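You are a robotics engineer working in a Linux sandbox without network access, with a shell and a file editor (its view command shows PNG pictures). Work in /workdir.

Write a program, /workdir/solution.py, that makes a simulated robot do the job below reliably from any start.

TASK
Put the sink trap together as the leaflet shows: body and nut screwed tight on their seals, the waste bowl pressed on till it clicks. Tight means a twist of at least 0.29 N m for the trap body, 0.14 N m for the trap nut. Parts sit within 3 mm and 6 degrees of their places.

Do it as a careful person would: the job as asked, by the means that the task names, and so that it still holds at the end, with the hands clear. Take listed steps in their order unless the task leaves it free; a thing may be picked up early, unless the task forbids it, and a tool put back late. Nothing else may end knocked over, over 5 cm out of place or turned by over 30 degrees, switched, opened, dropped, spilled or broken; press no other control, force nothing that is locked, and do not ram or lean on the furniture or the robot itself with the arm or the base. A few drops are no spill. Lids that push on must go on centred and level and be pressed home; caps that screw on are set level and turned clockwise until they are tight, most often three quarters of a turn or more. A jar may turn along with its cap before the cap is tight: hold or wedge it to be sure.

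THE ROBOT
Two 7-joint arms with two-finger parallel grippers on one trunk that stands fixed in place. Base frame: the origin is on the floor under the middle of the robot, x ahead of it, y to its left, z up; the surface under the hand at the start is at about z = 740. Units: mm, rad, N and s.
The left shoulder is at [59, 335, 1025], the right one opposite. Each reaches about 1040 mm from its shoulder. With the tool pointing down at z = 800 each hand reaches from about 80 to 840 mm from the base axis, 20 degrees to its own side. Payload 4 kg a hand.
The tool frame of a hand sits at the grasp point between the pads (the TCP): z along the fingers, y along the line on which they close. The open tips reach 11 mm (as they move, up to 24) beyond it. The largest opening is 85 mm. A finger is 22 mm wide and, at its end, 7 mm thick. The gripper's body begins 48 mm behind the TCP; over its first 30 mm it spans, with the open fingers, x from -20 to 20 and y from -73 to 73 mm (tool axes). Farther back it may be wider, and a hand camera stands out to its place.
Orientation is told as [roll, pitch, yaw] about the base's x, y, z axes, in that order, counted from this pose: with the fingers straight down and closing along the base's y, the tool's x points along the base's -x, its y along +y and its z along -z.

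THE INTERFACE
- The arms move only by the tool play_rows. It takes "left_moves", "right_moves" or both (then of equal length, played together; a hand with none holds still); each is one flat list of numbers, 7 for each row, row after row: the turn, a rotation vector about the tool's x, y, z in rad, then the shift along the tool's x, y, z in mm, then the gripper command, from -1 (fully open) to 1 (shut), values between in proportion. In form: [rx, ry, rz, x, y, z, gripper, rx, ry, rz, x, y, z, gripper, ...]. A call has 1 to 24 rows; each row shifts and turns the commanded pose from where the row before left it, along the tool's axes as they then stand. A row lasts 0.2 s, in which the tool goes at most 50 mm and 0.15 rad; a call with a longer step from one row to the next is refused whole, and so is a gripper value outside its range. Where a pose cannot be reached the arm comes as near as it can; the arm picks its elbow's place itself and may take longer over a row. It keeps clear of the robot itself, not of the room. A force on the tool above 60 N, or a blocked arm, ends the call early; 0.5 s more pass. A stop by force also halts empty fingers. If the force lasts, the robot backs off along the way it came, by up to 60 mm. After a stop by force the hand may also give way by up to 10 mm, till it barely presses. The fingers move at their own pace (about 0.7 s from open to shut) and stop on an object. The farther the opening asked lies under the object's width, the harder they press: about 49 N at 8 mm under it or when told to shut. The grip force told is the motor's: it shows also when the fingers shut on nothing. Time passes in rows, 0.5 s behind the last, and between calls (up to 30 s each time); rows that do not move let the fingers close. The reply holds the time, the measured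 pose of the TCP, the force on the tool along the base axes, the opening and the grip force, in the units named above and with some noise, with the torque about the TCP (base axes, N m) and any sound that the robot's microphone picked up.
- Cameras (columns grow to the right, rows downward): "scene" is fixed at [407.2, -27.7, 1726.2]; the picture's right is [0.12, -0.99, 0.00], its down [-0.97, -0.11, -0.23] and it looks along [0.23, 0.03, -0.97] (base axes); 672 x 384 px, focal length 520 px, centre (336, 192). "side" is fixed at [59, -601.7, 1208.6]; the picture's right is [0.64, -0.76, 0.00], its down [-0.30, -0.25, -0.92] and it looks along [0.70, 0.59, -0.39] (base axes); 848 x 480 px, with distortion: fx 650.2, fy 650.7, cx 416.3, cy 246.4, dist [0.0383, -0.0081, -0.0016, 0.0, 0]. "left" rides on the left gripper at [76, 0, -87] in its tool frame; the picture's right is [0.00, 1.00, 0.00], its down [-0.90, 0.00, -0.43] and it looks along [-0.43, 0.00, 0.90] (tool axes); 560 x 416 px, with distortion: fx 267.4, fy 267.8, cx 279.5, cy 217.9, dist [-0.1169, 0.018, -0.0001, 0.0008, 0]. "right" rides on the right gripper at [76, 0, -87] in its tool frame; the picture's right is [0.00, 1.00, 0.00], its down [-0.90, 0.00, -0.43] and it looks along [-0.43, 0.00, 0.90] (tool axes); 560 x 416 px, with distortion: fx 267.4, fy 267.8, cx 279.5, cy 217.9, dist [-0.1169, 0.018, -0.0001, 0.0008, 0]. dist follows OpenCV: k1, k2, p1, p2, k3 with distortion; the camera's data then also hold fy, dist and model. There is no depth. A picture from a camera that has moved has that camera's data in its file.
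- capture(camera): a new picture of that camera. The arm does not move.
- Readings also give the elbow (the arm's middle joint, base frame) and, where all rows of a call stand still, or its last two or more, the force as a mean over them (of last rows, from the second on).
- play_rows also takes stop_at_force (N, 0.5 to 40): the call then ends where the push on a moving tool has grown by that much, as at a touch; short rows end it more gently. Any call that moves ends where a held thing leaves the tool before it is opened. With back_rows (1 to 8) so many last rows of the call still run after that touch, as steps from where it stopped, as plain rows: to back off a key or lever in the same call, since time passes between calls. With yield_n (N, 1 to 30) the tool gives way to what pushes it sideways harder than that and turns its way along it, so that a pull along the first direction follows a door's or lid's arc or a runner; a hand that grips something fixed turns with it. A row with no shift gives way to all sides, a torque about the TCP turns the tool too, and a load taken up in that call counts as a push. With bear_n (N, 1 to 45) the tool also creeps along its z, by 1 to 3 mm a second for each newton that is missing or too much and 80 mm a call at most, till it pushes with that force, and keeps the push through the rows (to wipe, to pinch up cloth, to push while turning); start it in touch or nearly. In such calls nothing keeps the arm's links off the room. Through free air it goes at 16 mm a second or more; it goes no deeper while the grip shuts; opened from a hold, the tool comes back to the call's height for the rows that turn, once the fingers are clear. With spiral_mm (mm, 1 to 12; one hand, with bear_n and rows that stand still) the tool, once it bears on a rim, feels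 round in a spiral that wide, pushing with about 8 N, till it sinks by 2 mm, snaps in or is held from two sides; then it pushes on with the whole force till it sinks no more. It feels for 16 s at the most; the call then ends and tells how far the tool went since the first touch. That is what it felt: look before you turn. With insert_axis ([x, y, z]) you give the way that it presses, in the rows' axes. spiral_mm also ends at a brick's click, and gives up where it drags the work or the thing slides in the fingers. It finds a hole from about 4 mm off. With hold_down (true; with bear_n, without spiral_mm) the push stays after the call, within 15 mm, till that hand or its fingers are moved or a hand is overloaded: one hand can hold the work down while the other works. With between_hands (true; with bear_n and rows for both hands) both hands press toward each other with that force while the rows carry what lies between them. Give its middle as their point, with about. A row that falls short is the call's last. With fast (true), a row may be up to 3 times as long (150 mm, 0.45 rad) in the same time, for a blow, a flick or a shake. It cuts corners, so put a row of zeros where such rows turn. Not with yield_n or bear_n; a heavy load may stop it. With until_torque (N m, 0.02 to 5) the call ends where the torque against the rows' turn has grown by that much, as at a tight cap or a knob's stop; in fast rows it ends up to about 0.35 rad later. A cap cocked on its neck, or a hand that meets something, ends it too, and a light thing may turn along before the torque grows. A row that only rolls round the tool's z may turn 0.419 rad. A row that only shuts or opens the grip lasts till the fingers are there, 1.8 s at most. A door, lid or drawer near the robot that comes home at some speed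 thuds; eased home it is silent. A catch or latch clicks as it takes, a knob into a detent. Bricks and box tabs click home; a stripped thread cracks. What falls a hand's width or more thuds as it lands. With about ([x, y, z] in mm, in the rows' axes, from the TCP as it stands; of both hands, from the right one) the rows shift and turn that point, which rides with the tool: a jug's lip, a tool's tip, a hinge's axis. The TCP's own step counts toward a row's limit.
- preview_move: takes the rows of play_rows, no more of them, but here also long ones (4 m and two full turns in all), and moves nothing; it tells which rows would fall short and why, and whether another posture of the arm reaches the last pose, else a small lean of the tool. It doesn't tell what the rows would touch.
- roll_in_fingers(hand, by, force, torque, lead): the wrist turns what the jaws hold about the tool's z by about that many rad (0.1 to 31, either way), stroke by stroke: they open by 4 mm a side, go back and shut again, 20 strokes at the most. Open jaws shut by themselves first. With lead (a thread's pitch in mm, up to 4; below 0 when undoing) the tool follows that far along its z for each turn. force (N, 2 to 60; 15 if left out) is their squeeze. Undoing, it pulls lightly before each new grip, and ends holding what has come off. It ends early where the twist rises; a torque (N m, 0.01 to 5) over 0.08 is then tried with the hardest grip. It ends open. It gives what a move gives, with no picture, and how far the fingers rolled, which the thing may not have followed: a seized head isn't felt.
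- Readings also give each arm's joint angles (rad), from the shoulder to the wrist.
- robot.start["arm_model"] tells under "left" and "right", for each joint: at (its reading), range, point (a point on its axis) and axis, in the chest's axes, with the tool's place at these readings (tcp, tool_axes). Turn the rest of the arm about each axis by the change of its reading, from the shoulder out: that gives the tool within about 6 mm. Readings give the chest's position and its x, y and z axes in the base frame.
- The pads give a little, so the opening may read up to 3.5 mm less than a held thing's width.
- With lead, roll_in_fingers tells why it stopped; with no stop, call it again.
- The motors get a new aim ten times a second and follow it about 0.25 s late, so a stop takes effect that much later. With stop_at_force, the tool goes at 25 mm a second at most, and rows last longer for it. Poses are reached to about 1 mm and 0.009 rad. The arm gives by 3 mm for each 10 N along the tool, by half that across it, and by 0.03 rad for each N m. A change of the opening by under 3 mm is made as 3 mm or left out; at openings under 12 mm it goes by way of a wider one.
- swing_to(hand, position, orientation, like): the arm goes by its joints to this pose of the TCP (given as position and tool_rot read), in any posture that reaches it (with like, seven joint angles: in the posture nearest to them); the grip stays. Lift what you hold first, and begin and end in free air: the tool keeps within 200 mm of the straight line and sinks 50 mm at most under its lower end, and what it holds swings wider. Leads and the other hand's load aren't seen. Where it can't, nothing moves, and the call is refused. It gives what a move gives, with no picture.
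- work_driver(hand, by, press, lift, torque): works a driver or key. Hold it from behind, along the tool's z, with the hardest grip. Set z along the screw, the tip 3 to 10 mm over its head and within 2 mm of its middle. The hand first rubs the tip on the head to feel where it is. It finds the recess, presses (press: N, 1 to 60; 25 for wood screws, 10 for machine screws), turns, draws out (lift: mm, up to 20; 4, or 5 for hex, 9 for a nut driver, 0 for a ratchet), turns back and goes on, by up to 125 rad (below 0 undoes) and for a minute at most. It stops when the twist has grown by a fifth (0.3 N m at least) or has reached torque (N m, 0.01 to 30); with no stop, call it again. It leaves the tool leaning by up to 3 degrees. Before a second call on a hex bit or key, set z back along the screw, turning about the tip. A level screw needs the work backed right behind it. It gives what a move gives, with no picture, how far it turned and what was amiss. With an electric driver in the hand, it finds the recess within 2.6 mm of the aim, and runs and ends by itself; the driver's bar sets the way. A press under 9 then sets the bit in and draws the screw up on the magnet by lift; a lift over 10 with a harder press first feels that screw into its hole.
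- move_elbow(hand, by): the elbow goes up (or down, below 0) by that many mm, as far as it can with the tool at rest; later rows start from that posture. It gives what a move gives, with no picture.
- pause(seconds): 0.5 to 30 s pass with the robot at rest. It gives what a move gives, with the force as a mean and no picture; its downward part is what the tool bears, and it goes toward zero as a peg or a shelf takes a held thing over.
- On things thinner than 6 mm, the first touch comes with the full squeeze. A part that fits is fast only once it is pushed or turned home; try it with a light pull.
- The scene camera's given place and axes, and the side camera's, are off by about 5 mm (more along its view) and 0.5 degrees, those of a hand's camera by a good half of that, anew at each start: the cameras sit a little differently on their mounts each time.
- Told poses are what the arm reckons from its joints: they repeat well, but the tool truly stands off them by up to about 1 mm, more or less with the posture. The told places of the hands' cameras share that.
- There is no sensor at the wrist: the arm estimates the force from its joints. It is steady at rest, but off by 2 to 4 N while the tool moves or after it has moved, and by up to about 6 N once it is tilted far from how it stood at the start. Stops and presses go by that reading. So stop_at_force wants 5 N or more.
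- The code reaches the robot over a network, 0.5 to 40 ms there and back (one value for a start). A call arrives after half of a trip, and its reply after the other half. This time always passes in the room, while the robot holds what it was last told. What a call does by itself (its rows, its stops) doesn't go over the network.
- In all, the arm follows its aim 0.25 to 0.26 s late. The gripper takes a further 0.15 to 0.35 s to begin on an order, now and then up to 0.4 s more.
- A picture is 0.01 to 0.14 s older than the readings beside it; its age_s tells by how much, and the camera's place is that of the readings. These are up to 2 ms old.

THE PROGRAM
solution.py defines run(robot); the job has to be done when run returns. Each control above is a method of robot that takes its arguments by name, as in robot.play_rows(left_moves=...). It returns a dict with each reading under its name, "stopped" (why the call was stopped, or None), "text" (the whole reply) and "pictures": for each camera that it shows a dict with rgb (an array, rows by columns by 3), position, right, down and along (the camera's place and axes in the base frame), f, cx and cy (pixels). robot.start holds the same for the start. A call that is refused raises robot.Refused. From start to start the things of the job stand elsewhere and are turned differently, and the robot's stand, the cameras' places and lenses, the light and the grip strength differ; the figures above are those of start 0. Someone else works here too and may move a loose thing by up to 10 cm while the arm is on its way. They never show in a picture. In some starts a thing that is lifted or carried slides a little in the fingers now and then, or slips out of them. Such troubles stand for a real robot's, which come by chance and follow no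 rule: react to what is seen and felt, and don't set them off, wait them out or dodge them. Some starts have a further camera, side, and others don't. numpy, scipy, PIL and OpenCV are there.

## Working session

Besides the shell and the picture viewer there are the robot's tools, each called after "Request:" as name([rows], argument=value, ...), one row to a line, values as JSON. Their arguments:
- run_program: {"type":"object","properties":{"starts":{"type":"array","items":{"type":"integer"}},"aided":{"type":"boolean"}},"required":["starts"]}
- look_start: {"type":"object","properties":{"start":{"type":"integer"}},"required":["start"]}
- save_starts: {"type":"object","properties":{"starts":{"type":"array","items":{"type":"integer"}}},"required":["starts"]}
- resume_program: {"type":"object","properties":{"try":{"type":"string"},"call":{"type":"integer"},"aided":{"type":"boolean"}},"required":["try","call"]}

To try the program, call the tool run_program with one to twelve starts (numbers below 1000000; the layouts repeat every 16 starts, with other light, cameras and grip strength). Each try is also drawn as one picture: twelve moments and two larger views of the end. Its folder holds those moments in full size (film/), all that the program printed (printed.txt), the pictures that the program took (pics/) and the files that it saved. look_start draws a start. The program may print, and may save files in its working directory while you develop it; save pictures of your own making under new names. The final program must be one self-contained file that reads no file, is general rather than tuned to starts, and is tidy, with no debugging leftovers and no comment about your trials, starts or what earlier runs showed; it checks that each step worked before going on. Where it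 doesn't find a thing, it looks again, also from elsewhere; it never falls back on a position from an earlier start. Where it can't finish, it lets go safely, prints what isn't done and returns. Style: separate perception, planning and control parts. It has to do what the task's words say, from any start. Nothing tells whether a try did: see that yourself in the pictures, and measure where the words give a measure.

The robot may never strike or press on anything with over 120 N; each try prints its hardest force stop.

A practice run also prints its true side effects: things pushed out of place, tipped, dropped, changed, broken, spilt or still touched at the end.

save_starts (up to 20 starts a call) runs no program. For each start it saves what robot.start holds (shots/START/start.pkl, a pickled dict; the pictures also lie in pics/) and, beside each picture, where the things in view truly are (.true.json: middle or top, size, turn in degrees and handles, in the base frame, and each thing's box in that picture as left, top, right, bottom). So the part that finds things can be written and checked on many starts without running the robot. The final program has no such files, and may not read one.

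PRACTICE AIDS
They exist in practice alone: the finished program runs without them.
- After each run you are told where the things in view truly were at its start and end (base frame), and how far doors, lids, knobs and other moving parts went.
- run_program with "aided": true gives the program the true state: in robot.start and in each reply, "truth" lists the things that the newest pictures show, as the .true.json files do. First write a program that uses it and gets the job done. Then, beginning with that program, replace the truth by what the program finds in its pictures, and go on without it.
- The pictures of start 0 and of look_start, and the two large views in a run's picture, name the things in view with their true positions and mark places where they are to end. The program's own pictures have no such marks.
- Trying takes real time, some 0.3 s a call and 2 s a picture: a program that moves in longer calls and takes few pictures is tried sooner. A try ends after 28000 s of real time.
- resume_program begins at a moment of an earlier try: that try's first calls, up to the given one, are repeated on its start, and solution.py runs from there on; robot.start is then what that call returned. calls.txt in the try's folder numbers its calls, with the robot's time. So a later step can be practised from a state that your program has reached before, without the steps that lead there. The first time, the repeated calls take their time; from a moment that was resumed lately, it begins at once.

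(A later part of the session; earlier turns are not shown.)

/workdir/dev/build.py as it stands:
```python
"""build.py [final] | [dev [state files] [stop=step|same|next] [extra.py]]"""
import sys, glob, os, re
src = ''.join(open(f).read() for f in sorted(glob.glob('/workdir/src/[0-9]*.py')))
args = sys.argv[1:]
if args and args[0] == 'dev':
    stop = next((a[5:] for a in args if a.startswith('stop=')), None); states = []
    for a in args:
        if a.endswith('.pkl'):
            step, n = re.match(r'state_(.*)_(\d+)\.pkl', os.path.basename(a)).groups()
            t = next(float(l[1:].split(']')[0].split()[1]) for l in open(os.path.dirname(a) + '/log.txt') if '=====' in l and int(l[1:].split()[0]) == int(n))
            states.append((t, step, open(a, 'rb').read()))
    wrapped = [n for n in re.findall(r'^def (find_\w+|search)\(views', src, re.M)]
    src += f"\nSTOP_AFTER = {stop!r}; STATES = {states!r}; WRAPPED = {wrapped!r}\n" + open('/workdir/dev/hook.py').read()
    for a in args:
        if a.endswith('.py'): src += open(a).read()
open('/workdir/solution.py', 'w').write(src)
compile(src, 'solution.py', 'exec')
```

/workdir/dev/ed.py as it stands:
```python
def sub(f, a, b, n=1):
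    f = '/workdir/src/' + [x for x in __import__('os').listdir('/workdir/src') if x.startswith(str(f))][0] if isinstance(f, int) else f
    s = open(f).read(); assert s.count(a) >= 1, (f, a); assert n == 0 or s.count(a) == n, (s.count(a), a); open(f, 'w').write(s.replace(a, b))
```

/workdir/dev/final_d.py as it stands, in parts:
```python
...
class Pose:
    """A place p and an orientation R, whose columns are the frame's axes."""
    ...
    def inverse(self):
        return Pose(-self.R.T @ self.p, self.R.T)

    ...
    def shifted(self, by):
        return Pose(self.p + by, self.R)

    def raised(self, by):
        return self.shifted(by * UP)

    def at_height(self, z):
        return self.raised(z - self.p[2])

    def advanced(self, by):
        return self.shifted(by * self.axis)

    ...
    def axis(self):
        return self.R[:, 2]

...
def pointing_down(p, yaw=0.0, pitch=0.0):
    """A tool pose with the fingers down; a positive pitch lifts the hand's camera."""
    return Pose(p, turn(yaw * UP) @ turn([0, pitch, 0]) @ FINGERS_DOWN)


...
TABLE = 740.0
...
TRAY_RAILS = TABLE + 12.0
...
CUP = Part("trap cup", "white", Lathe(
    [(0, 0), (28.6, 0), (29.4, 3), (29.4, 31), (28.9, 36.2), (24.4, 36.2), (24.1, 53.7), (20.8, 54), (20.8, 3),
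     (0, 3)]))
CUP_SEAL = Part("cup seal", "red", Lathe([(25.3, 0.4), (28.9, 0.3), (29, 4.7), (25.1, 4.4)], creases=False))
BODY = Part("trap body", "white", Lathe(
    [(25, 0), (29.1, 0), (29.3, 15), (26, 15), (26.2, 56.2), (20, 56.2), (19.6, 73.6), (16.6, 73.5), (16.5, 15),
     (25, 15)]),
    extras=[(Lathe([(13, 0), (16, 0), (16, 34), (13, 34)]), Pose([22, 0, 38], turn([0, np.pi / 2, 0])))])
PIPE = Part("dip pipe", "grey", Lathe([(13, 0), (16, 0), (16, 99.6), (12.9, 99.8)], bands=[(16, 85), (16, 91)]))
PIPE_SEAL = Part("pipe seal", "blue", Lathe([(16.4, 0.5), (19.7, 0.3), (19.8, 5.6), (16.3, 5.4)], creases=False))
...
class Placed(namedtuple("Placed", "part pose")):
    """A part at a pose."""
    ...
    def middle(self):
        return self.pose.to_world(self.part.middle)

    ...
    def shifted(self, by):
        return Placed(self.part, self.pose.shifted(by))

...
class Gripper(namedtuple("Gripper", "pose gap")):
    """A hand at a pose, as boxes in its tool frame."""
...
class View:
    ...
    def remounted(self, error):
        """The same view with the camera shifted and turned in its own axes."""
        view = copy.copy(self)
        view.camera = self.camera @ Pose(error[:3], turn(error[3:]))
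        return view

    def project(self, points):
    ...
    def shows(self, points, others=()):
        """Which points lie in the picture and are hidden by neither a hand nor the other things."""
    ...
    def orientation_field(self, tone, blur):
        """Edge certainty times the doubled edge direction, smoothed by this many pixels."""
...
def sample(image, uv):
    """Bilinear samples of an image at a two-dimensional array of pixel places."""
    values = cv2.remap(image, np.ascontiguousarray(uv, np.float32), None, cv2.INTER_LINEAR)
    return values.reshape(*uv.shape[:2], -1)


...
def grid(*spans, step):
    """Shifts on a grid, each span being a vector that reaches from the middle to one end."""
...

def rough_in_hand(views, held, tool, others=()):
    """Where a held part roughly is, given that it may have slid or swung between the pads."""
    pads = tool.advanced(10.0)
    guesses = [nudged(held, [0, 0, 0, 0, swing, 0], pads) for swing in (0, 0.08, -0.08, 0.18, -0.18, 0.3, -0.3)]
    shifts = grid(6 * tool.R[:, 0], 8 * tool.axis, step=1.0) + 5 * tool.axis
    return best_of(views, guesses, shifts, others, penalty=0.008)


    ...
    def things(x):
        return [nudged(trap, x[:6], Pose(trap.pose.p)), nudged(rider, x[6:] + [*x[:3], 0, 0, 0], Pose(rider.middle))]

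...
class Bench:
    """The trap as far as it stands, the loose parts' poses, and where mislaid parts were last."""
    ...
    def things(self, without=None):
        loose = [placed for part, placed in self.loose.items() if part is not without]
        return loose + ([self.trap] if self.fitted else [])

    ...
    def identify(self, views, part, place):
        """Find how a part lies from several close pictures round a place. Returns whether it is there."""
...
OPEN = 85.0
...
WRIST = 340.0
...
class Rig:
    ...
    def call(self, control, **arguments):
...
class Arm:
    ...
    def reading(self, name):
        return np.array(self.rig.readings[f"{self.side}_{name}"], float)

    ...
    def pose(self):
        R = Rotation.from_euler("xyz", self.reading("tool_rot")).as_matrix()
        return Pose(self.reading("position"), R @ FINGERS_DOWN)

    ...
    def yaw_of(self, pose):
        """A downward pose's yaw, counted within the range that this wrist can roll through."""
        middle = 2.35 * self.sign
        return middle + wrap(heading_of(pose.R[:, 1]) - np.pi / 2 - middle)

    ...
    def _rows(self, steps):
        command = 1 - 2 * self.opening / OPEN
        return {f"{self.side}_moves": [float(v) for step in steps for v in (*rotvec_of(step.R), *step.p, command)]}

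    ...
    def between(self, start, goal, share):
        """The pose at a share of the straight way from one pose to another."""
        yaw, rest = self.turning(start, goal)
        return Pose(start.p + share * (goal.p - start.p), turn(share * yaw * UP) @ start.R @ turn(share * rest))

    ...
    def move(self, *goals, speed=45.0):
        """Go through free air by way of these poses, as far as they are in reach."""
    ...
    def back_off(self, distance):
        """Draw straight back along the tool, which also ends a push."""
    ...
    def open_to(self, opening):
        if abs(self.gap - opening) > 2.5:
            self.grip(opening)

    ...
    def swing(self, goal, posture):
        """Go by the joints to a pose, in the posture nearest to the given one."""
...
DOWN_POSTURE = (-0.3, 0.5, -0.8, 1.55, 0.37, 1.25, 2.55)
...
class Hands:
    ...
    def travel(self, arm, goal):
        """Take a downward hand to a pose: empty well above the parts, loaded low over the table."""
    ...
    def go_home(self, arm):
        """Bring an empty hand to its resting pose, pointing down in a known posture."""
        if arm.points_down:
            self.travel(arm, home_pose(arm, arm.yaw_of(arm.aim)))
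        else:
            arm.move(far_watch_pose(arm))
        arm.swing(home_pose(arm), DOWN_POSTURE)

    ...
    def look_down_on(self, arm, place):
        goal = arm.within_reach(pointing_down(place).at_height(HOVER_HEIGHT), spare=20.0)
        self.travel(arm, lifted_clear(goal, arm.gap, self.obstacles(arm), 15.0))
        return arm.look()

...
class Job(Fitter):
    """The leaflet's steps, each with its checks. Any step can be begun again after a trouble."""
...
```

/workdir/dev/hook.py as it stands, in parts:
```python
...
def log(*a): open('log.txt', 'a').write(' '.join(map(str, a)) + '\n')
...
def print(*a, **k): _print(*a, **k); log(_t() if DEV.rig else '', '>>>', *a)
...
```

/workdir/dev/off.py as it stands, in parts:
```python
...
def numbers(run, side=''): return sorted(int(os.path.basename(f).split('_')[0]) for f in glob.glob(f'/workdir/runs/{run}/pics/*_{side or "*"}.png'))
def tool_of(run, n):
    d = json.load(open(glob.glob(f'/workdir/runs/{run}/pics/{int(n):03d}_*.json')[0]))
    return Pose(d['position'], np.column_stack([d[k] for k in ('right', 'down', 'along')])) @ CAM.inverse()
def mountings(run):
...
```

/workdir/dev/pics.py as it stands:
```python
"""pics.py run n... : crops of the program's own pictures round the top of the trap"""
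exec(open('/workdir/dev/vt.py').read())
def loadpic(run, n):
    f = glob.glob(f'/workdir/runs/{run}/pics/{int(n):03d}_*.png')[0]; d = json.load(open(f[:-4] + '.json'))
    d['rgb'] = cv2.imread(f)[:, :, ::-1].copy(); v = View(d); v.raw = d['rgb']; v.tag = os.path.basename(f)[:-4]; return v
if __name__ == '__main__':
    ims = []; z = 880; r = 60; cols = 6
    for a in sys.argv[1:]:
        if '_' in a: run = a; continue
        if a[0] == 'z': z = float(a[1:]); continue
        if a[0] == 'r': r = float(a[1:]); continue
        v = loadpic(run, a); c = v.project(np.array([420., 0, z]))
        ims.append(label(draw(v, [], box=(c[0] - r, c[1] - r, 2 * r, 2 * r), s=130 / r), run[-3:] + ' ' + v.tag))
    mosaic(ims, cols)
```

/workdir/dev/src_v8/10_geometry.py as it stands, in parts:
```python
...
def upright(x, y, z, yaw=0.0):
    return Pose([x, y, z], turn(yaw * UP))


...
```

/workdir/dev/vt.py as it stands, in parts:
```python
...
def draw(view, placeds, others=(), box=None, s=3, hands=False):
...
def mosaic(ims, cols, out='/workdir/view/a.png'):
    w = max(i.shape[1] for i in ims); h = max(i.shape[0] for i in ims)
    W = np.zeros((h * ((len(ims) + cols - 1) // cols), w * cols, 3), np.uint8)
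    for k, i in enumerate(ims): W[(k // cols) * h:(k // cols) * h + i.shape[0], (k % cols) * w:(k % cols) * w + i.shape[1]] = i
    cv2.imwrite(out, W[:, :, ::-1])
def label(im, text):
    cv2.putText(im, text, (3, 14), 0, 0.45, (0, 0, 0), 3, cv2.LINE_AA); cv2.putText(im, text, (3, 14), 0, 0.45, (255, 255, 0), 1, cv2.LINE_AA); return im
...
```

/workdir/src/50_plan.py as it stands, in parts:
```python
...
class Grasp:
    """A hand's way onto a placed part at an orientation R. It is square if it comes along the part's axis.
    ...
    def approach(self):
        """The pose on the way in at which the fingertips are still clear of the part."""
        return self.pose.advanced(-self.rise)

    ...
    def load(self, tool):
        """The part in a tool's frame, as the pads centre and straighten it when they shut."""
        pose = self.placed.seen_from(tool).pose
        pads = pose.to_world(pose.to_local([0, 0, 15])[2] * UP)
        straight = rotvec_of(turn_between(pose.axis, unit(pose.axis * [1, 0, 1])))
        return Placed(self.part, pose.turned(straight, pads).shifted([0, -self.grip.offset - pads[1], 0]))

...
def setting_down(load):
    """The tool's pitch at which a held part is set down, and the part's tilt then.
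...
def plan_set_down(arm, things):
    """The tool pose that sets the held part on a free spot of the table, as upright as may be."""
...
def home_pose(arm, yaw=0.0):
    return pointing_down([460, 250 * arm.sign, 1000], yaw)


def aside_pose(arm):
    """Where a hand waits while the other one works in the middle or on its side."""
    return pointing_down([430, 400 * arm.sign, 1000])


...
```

View /workdir/dev/out.png

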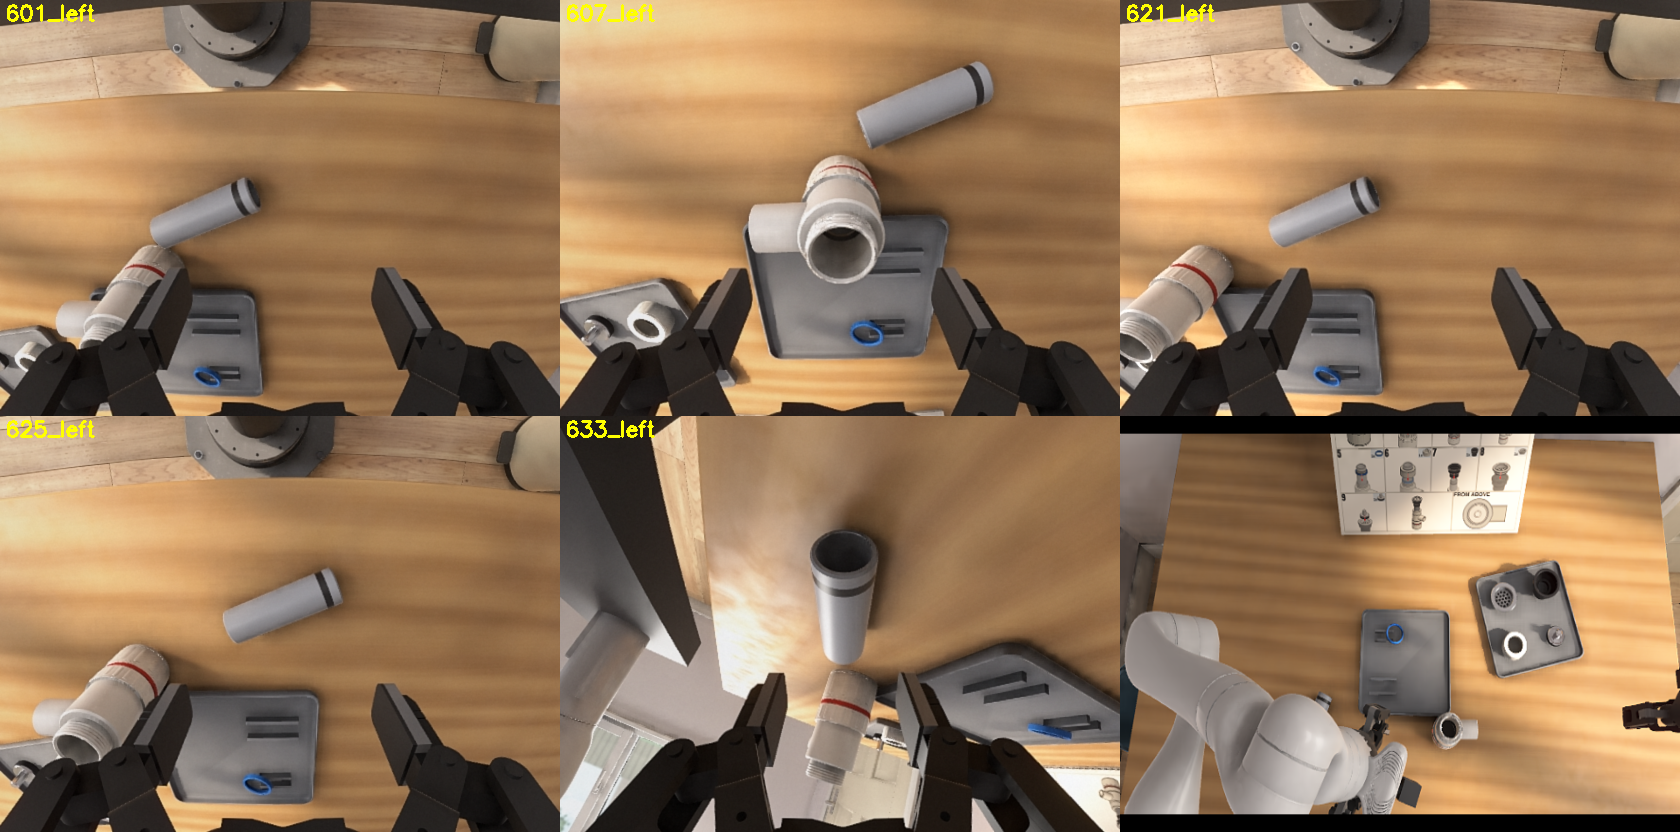

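```bash
cd /workdir; cat > dev/g2.py <<'E'
exec(open('/workdir/dev/off.py').read())
run = '092_start146'; M = mountings(run)
def V(n, gap):
    v = loadpic(run, n); v.hands = [Gripper(tool_of(run, n), gap)]; v.slack = 0.1; return v.remounted(M['left'])
b = Bench(); b.fitted = (CUP, CUP_SEAL, BODY); b.base = upright(422, -85, TABLE, -np.pi / 2)
b.identify([V(n, 85) for n in (621, 623, 625)], PIPE, tool_of(run, 625).p); p = b.loose[PIPE]; T = tool_of(run, 633)
print(p.pose.p.tolist(), p.pose.R.round(4).tolist(), T.R.round(4).tolist())
for s in (0, 4, -18, -36, -54): print(s, Grasp(p, T.R, s).approach.p - T.p)
pickle.dump((p.pose.p, p.pose.R, T.R), open('/workdir/dev/g2.pkl', 'wb'))
E
python3 dev/g2.py; python3 - <<'E'
import pickle
s=pickle.load(open('/workdir/shots/2/start.pkl','rb'))
for j in s['arm_model']['left']['joints'] if 'joints' in s['arm_model']['left'] else s['arm_model']['left'].items(): print(j)
E
sed -n 1,200p src/10_geometry.py
```

```text
[366.9464105595179, 18.370335538673014, 755.8844244785635] [[0.9211, 0.0041, -0.3892], [0.3892, -0.0097, 0.9211], [-0.0, -0.9999, -0.0105]] [[-0.4735, 0.8808, 0.0077], [0.6781, 0.37, -0.635], [-0.5622, -0.2955, -0.7723]]
0 [-20.08  30.12 -23.25]
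4 [-21.62  32.31 -25.07]
-18 [-13.16  20.26 -15.08]
-36 [-6.23 10.4  -6.91]
-54 [0.69 0.54 1.27]
('at', [-0.21415, 0.42237, -0.63478, 1.53816, 0.25779, 1.26641, 2.68519])
('range', [[-3.05433, 3.05433], [-2.19911, 2.19911], [-3.05433, 3.05433], [0.03491, 2.53073], [-3.05433, 3.05433], [-2.04204, 2.04204], [-3.05433, 3.05433]])
('point', [[60.0, 330.0, -128.4], [58.9, 335.3, 0.0], [141.8, 359.8, 191.9], [223.8, 372.4, 385.3], [400.0, 279.0, 324.3], [490.6, 234.3, 292.5], [490.4, 234.2, 125.0]])
('axis', [[0.0, 0.0, -1.0], [-0.2125, 0.9772, 0.0], [0.4006, 0.0871, 0.9121], [0.3574, 0.9017, -0.2431], [0.8563, -0.4203, -0.3002], [0.4407, 0.8977, 0.0], [-0.0005, 0.0002, -1.0]])
('slides', [False, False, False, False, False, False, False])
('tcp', [490.4, 234.3, -17.0])
('tool_axes', [[-1.0, -0.0001, 0.0005], [-0.0001, 1.0, 0.0002], [-0.0005, 0.0002, -1.0]])


# ======================================================================================
# Geometry
# ======================================================================================

UP = np.array([0.0, 0.0, 1.0])
FINGERS_DOWN = np.diag([-1.0, 1.0, -1.0])


def unit(v):
    v = np.asarray(v, float)
    return v / np.maximum(np.linalg.norm(v, axis=-1, keepdims=True), 1e-9)


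def wrap(angle, period=2 * np.pi):
    """The angle's equivalent that is nearest to zero."""
    return (angle + period / 2) % period - period / 2


def level(heading):
    """The level unit vector with this heading."""
    return np.array([np.cos(heading), np.sin(heading), 0.0])


def heading_of(v):
    return float(np.arctan2(v[1], v[0]))


def turn(rotvec):
    return cv2.Rodrigues(np.asarray(rotvec, float))[0]


def rotvec_of(R):
    return Rotation.from_matrix(R).as_rotvec()


def angle_between(R, S):
    return float(np.linalg.norm(rotvec_of(R.T @ S)))


def turn_between(a, b):
    """The smallest turn that takes direction a to direction b."""
    axis = np.cross(a, b)
    if np.linalg.norm(axis) < 1e-9:
        axis = 1e-9 * np.cross(a, [0.6, 0.8, 0.0])
    return turn(unit(axis * 1e9) * np.arctan2(np.linalg.norm(axis), np.dot(a, b)))


class Pose:
    """A place p and an orientation R, whose columns are the frame's axes."""

    def __init__(self, p=(0, 0, 0), R=None):
        self.p = np.array(p, float)
        self.R = np.eye(3) if R is None else np.array(R, float)

    def __matmul__(self, other):
        return Pose(self.p + self.R @ other.p, self.R @ other.R)

    def inverse(self):
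        return Pose(-self.R.T @ self.p, self.R.T)

    def to_world(self, points):
        return np.asarray(points, float) @ self.R.T + self.p

    def to_local(self, points):
        return (np.asarray(points, float) - self.p) @ self.R

    def shifted(self, by):
        return Pose(self.p + by, self.R)

    def raised(self, by):
        return self.shifted(by * UP)

    def at_height(self, z):
        return self.raised(z - self.p[2])

    def advanced(self, by):
        return self.shifted(by * self.axis)

    def turned(self, rotvec, about=None):
        """Turned by a rotation vector in the outer frame's axes, about a point."""
        about = self.p if about is None else about
        R = turn(rotvec)
        return Pose(about + R @ (self.p - about), R @ self.R)

    @property
    def axis(self):
        return self.R[:, 2]

    @property
    def tilt(self):
        return float(np.arccos(np.clip(self.R[2, 2], -1, 1)))


def upright(x, y, z, yaw=0.0):
    return Pose([x, y, z], turn(yaw * UP))


def pointing_down(p, yaw=0.0, pitch=0.0):
    """A tool pose with the fingers down; a positive pitch lifts the hand's camera."""
    return Pose(p, turn(yaw * UP) @ turn([0, pitch, 0]) @ FINGERS_DOWN)


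def pointing_sideways(p, heading, dip):
    """A tool pose along a heading, dipped below level, with the hand's camera on top."""
    z = np.cos(dip) * level(heading) - np.sin(dip) * UP
    x = np.sin(dip) * level(heading) + np.cos(dip) * UP
    return Pose(p, np.column_stack([x, np.cross(z, x), z]))
```

```bash
cd /workdir; python3 - <<'E'
import pickle
p,R,T=pickle.load(open('/workdir/dev/g2.pkl','rb'))
open('/workdir/dev/x_stuck.py','w').write(f'''
_P, _R, _T = np.array({p.tolist()}), np.array({R.tolist()}), np.array({T.tolist()})
''' + '''
def _j(arm, tag): log('@', tag, arm.pose.p.round(), 'axis', arm.pose.axis.round(2).tolist(), 'yaw', round(arm.yaw_of(arm.pose), 2), arm.reading('joint angles').round(2).tolist(), 'elbow', arm.reading('elbow'), 'wrist', round(np.linalg.norm(arm.pose.advanced(-WRIST).p - arm.shoulder)))
def _pv(arm, tag, *goals):
    steps = [x.inverse() @ y for x, y in zip((arm.aim, *goals), goals)]
    log('@  preview', tag, arm.rig.call('preview_move', **arm._rows(steps))['text'][:330].replace('\\n', ' '))
def _run(robot):
    job = Job(robot); arm, b = job.left, job.bench
    for a in job.rig.arms: a.open_to(OPEN); job.go_home(a)
    job.travel(job.right, aside_pose(job.right))
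    job.look_down_on(arm, np.array([347., 64, 740])); _j(arm, 'look')
    g = Grasp(Placed(PIPE, Pose(_P, _R)), _T, -54); arm.grasp = g
    try:
        job.travel(arm, g.approach.at_height(890)); _j(arm, 'over'); arm.move(g.approach); _j(arm, 'approach'); arm.move(g.pose); _j(arm, 'grasp')
        arm.load = g.load(arm.pose); arm.move(arm.aim.raised(22)); _j(arm, 'lifted')
        goal = plan_set_down(arm, []); log('@ goal', goal.p, goal.axis, setting_down(arm.load)); _pv(arm, 'set down', arm.between(arm.aim, goal.raised(22), 0.5), goal.raised(22), goal)
        job.travel(arm, goal.raised(22)); _j(arm, 'there'); arm.move(goal); _j(arm, 'down'); arm.load = None
        arm.back_off(g.rise); _j(arm, 'backed off')
        job.look_down_on(arm, np.array([375., 270, 740])); _j(arm, 'look again')
    except Trouble as t:
        log('@ TROUBLE', t, arm.rig.readings['text'][-420:].replace('\\n', ' ')); _j(arm, 'stuck'); arm.load = None
        _pv(arm, 'back', arm.aim.advanced(-8)); _pv(arm, 'up', arm.aim.raised(80)); _pv(arm, 'up+out', arm.aim.shifted([40, 0, 80])); _pv(arm, 'home', home_pose(arm, arm.yaw_of(arm.aim)))
        try: arm.swing(pointing_down(arm.aim.p).at_height(940), DOWN_POSTURE); _j(arm, 'swung')
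        except Trouble as t: log('@ no swing', t)
''')
E
python3 dev/build.py dev dev/x_stuck.py
```

```text
(no output)
```

Request:
run_program(starts=[2], aided=true)

```text
start 2: the program ran to its end; ended at 48 s after 21 calls; force stops 0; side effects: none; picture: runs/093_start2/film.png
truly, at the start (base frame, mm): trap cup middle [598.0, -34.0, 767.0], turned -38.0 degrees; cup seal middle [579.0, 167.0, 754.0], turned -105.0 degrees; dip pipe middle [671.0, 127.0, 794.0], turned -105.0 degrees; pipe seal middle [604.0, 259.0, 755.0], turned -105.0 degrees; waste strainer middle [685.0, -195.0, 752.0], turned -83.0 degrees; waste stopper middle [602.0, -301.0, 760.0], turned -83.0 degrees; trap body middle [689.0, 220.0, 781.0], turned -105.0 degrees; trap nut middle [590.0, -206.0, 755.0], turned -83.0 degrees; waste bowl middle [697.0, -287.0, 765.0], turned -83.0 degrees; parts tray middle [638.0, 200.0, 746.0], turned -105.0 degrees; parts tray middle [644.0, -247.0, 746.0], turned -83.0 degrees
truly, at the end (base frame, mm): trap cup middle [598.0, -34.0, 767.0], turned -38.0 degrees; cup seal middle [579.0, 167.0, 754.0], turned -105.0 degrees; dip pipe middle [671.0, 127.0, 794.0], turned -105.0 degrees; pipe seal middle [604.0, 259.0, 755.0], turned -105.0 degrees; waste strainer middle [685.0, -195.0, 752.0], turned -83.0 degrees; waste stopper middle [602.0, -301.0, 760.0], turned -83.0 degrees; trap body middle [689.0, 220.0, 781.0], turned -105.0 degrees; trap nut middle [590.0, -206.0, 755.0], turned -83.0 degrees; waste bowl middle [697.0, -287.0, 765.0], turned -83.0 degrees; parts tray middle [638.0, 200.0, 746.0], turned -105.0 degrees; parts tray middle [644.0, -247.0, 746.0], turned -83.0 degrees
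```

```bash
cd /workdir; cp dev/final_d.py solution.py; grep -E "^@|>>>" runs/$(ls runs | tail -1)/log.txt | cut -c1-620
```

```text
@ look [346.  64. 890.] axis [-0.0, 0.0, -1.0] yaw -0.0 [0.19, 0.52, -0.79, 1.91, 0.47, 0.91, 1.93] elbow [ 263.9  299.1 1390.9] wrist 446
@ over [356.  94. 891.] axis [0.01, -0.63, -0.77] yaw 5.11 [0.32, 0.39, 0.24, 2.31, -1.23, 0.83, -1.12] elbow [ 216.   284.2 1412.9] wrist 323
@ approach [356.  94. 822.] axis [0.01, -0.63, -0.77] yaw 5.11 [0.27, 0.61, 0.19, 2.36, -1.51, 0.79, -0.76] elbow [ 292.9  269.9 1369.9] wrist 301
@ grasp [356.  53. 774.] axis [0.01, -0.63, -0.77] yaw 5.11 [0.36, 0.77, 0.13, 2.34, -1.78, 0.77, -0.57] elbow [ 336.1  230.  1326. ] wrist 302
@ lifted [357.  55. 796.] axis [0.01, -0.63, -0.77] yaw 5.11 [0.36, 0.7, 0.13, 2.34, -1.7, 0.74, -0.68] elbow [ 315.  240. 1348.] wrist 304
@ goal [375.  289.1 778. ] [-0.  -0.8 -0.6] (0.9, np.float64(0.05442202167463206))
@  preview set down left hand would fall short: row 2, 3 (row 2: joint 4 at its end (1 is at the shoulder); short by 77.0 mm and 1.292 rad; another posture of the arm reaches the last pose)
@ TROUBLE the left hand does not reach where it should l_rot: [0.0, 0.002, 0.002] right_wrist_force: [0.7, -0.4, -0.5] right_wrist_torque: [0.05, 0.06, 0.03] right_finger_gap: 85.2 right_grip_force: 0.0 right_joint angles: [-0.881, 0.339, -0.916, 1.749, 0.288, 1.197, 3.028] right_elbow: [139.9, -439.1, 1422.9] left joints allow a turn about the tool's z of: [4.538, -4.014] chest position: [-0.1, 0.1, 1024.8] chest axes: [[1.0, 0.0, 0.0], [0.0, 1.0, 0.0], [0.0, 0.0, 1.0]]
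@ stuck [368. 203. 799.] axis [0.36, 0.02, -0.93] yaw 2.92 [0.99, 0.51, 0.53, 2.53, 0.31, -0.15, -0.62] elbow [ 179.   159.8 1391.1] wrist 252
@  preview back every row is in reach
@  preview up every row is in reach
@  preview up+out every row is in reach
@  preview home every row is in reach
@ swung [369. 203. 940.] axis [0.0, -0.0, -1.0] yaw 0.0 [-0.35, 0.32, -0.93, 2.0, 0.31, 0.97, 2.41] elbow [ 178.1  382.  1426. ] wrist 422
```

```bash
cd /workdir; python3 - <<'E'
exec(open('/workdir/dev/ed.py').read())
sub(35, '''def rough_in_hand(views''', '''def find_ridges(views, seal, others):
    """Points round a seal where a tray's rim or a rail stands: all pictures have an edge there at that height."""
    points = np.array([*seal.middle[:2], TRAY_RAILS]) + grid([50, 0, 0], [0, 50, 0], step=1.0)
    side, edges = int(np.sqrt(len(points))), []
    for view in views:
        shown = view.shows(points, [seal, *others]).reshape(side, side).astype(np.uint8)
        shown = cv2.erode(shown, np.ones((5, 5), np.uint8)).ravel() > 0
        field = sample(view.orientation_field("any", 0.7), view.project(points)[None])[0]
        edges.append(np.where(shown, np.linalg.norm(field, axis=1), np.inf))
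    weakest = np.min(edges, axis=0)
    return points[np.isfinite(weakest) & (weakest > 0.2)]


def rough_in_hand(views''')
E
cat > dev/g3.py <<'E'
exec(open('/workdir/dev/off.py').read())
ims = []
def show(run, trio, part):
    M = mountings(run); side = glob.glob(f'/workdir/runs/{run}/pics/{trio[0]:03d}_*.png')[0].split('_')[-1][:-4]
    def V(n):
        v = loadpic(run, n); v.hands = [Gripper(tool_of(run, n), 85)]; v.slack = 0.1; return v.remounted(M[side])
    b = Bench(); b.fitted = (CUP,); views = [V(n) for n in trio]
    if not b.identify(views, part, tool_of(run, trio[2]).p): return
    p = b.loose[part]; t0 = time.time(); R = find_ridges(views, p, b.things(part)); v = views[2]
    print(run, trio, part.name, p.pose.p, np.degrees(p.pose.tilt).round(1), 'bottom', round(p.bottom, 1), len(R), round(time.time() - t0, 2))
    c = v.project(p.middle); s = 2.6; x0, y0 = c - 60
    im = draw(v, [], box=(x0, y0, 120, 120), s=s)
    for q in v.project(R): cv2.circle(im, (int((q[0] - x0) * s), int((q[1] - y0) * s)), 0, (0, 255, 0), -1)
    ims.append(label(im, f'{run[-3:]} {trio[0]}'))
def trios(run):
    N = numbers(run, 'left'); P = [tool_of(run, n).p for n in N]
    return [tuple(N[i:i + 3]) for i in range(len(N) - 2) if abs((P[i] - P[i + 1])[1] - 140) < 12 and abs((P[i] - P[i + 2])[1] - 70) < 12]
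if __name__ == 'off':
    for run, part in (('092_start146', CUP_SEAL), ('092_start144', CUP_SEAL), ('092_start145', CUP_SEAL), ('088_start125', PIPE_SEAL), ('088_start134', PIPE_SEAL), ('080_start116', CUP_SEAL), ('080_start116', PIPE_SEAL), ('080_start114', PIPE_SEAL), ('080_start121', PIPE_SEAL)):
        for t in [t for t in trios(run) if (t[0] < 200) == (part is CUP_SEAL)][:3]: show(run, t, part)
    mosaic(ims, 5, '/workdir/dev/out.png')
E
python3 dev/g3.py
```

```text
092_start146 (88, 90, 92) cup seal [560.22 151.03 749.88] 8.8 bottom 745.8 3517 0.12
092_start146 (95, 97, 99) cup seal [561.01 151.28 749.48] 9.5 bottom 745.0 3037 0.11
092_start146 (122, 124, 126) cup seal [563.24 152.19 750.02] 10.5 bottom 745.1 2964 0.12
092_start144 (86, 88, 90) cup seal [595.51 141.67 752.21] 0.0 bottom 752.5 1980 0.11
092_start145 (89, 91, 93) cup seal [552.84  80.65 753.21] 0.0 bottom 753.5 1864 0.12
088_start125 (373, 375, 377) pipe seal [546.12 178.51 752.92] 0.0 bottom 753.2 2544 0.14
088_start125 (395, 397, 399) pipe seal [533.61 170.26 753.43] 38.2 bottom 741.5 2333 0.11
088_start134 (366, 368, 371) pipe seal [597.01 165.4  753.08] 0.0 bottom 753.4 1677 0.08
080_start116 (89, 92, 94) cup seal [566.38 152.93 747.33] 16.1 bottom 739.6 2659 0.1
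080_start116 (97, 99, 101) cup seal [566.09 152.59 749.11] 15.3 bottom 741.8 1984 0.11
080_start116 (117, 120, 122) cup seal [563.95 152.85 748.08] 15.7 bottom 740.5 1904 0.15
080_start116 (362, 364, 366) pipe seal [596.18 309.35 752.98] 0.0 bottom 753.3 2242 0.1
080_start116 (382, 384, 386) pipe seal [603.37 313.2  749.32] 14.7 bottom 744.6 2204 0.1
080_start116 (405, 407, 409) pipe seal [599.58 316.01 748.97] 11.9 bottom 745.2 2357 0.09
080_start114 (322, 324, 326) pipe seal [615.58 252.17 749.82] 18.7 bottom 743.8 1338 0.09
080_start121 (309, 311, 313) pipe seal [482.06 371.08 750.06] 15.3 bottom 745.2 2326 0.09
080_start121 (315, 317, 319) pipe seal [482.09 370.95 750.12] 15.5 bottom 745.1 2377 0.09
```

View /workdir/dev/out.png

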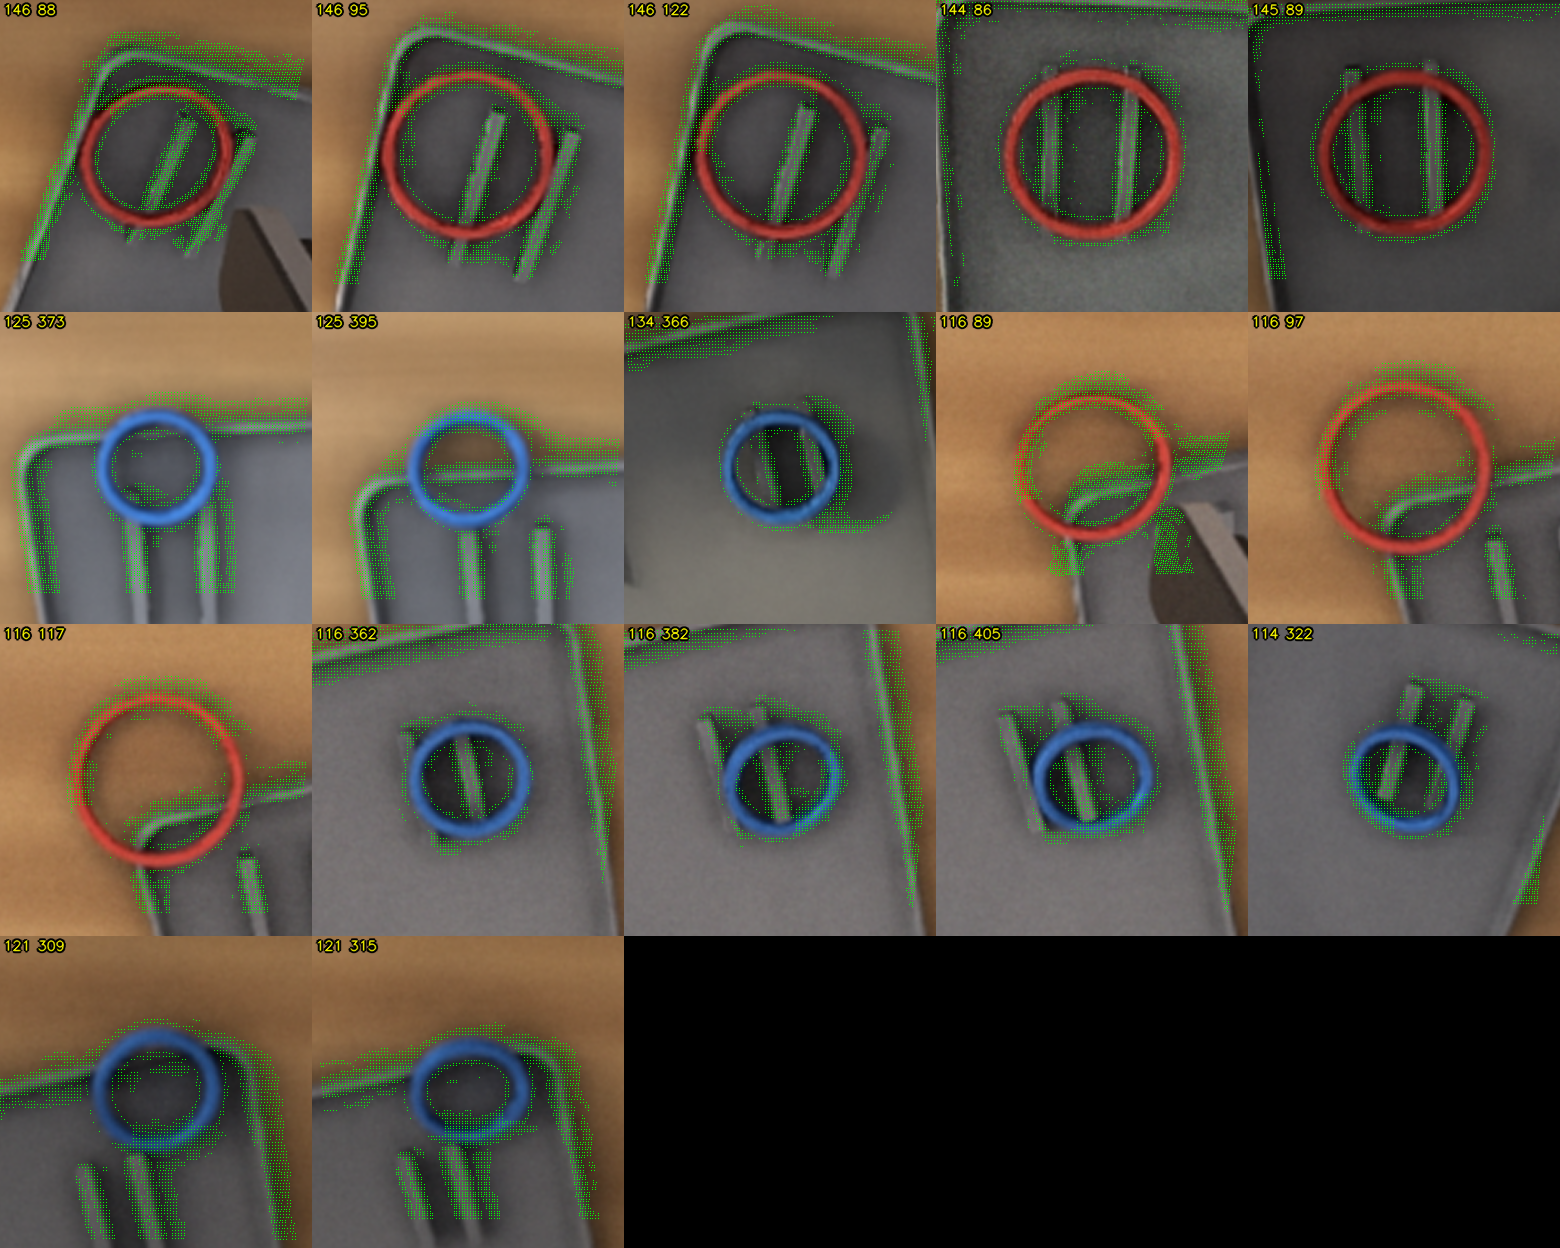

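```bash
cd /workdir && cmp solution.py dev/final_d.py && echo same && wc -l solution.py src/* && diff -r src dev/src_v8 | head -80
```

```text
same
  2250 solution.py
    13 src/00_head.py
   109 src/10_geometry.py
   270 src/20_models.py
   219 src/30_vision.py
   234 src/35_find.py
   134 src/38_bench.py
   251 src/40_control.py
   284 src/50_plan.py
   498 src/55_skills.py
   251 src/60_job.py
  4513 total
diff -r src/35_find.py dev/src_v8/35_find.py
153,165d152
< def find_ridges(views, seal, others):
<     """Points round a seal where a tray's rim or a rail stands: all pictures have an edge there at that height."""
<     points = np.array([*seal.middle[:2], TRAY_RAILS]) + grid([50, 0, 0], [0, 50, 0], step=1.0)
<     side, edges = int(np.sqrt(len(points))), []
<     for view in views:
<         shown = view.shows(points, [seal, *others]).reshape(side, side).astype(np.uint8)
<         shown = cv2.erode(shown, np.ones((5, 5), np.uint8)).ravel() > 0
<         field = sample(view.orientation_field("any", 0.7), view.project(points)[None])[0]
<         edges.append(np.where(shown, np.linalg.norm(field, axis=1), np.inf))
<     weakest = np.min(edges, axis=0)
<     return points[np.isfinite(weakest) & (weakest > 0.2)]
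< 
< 
```

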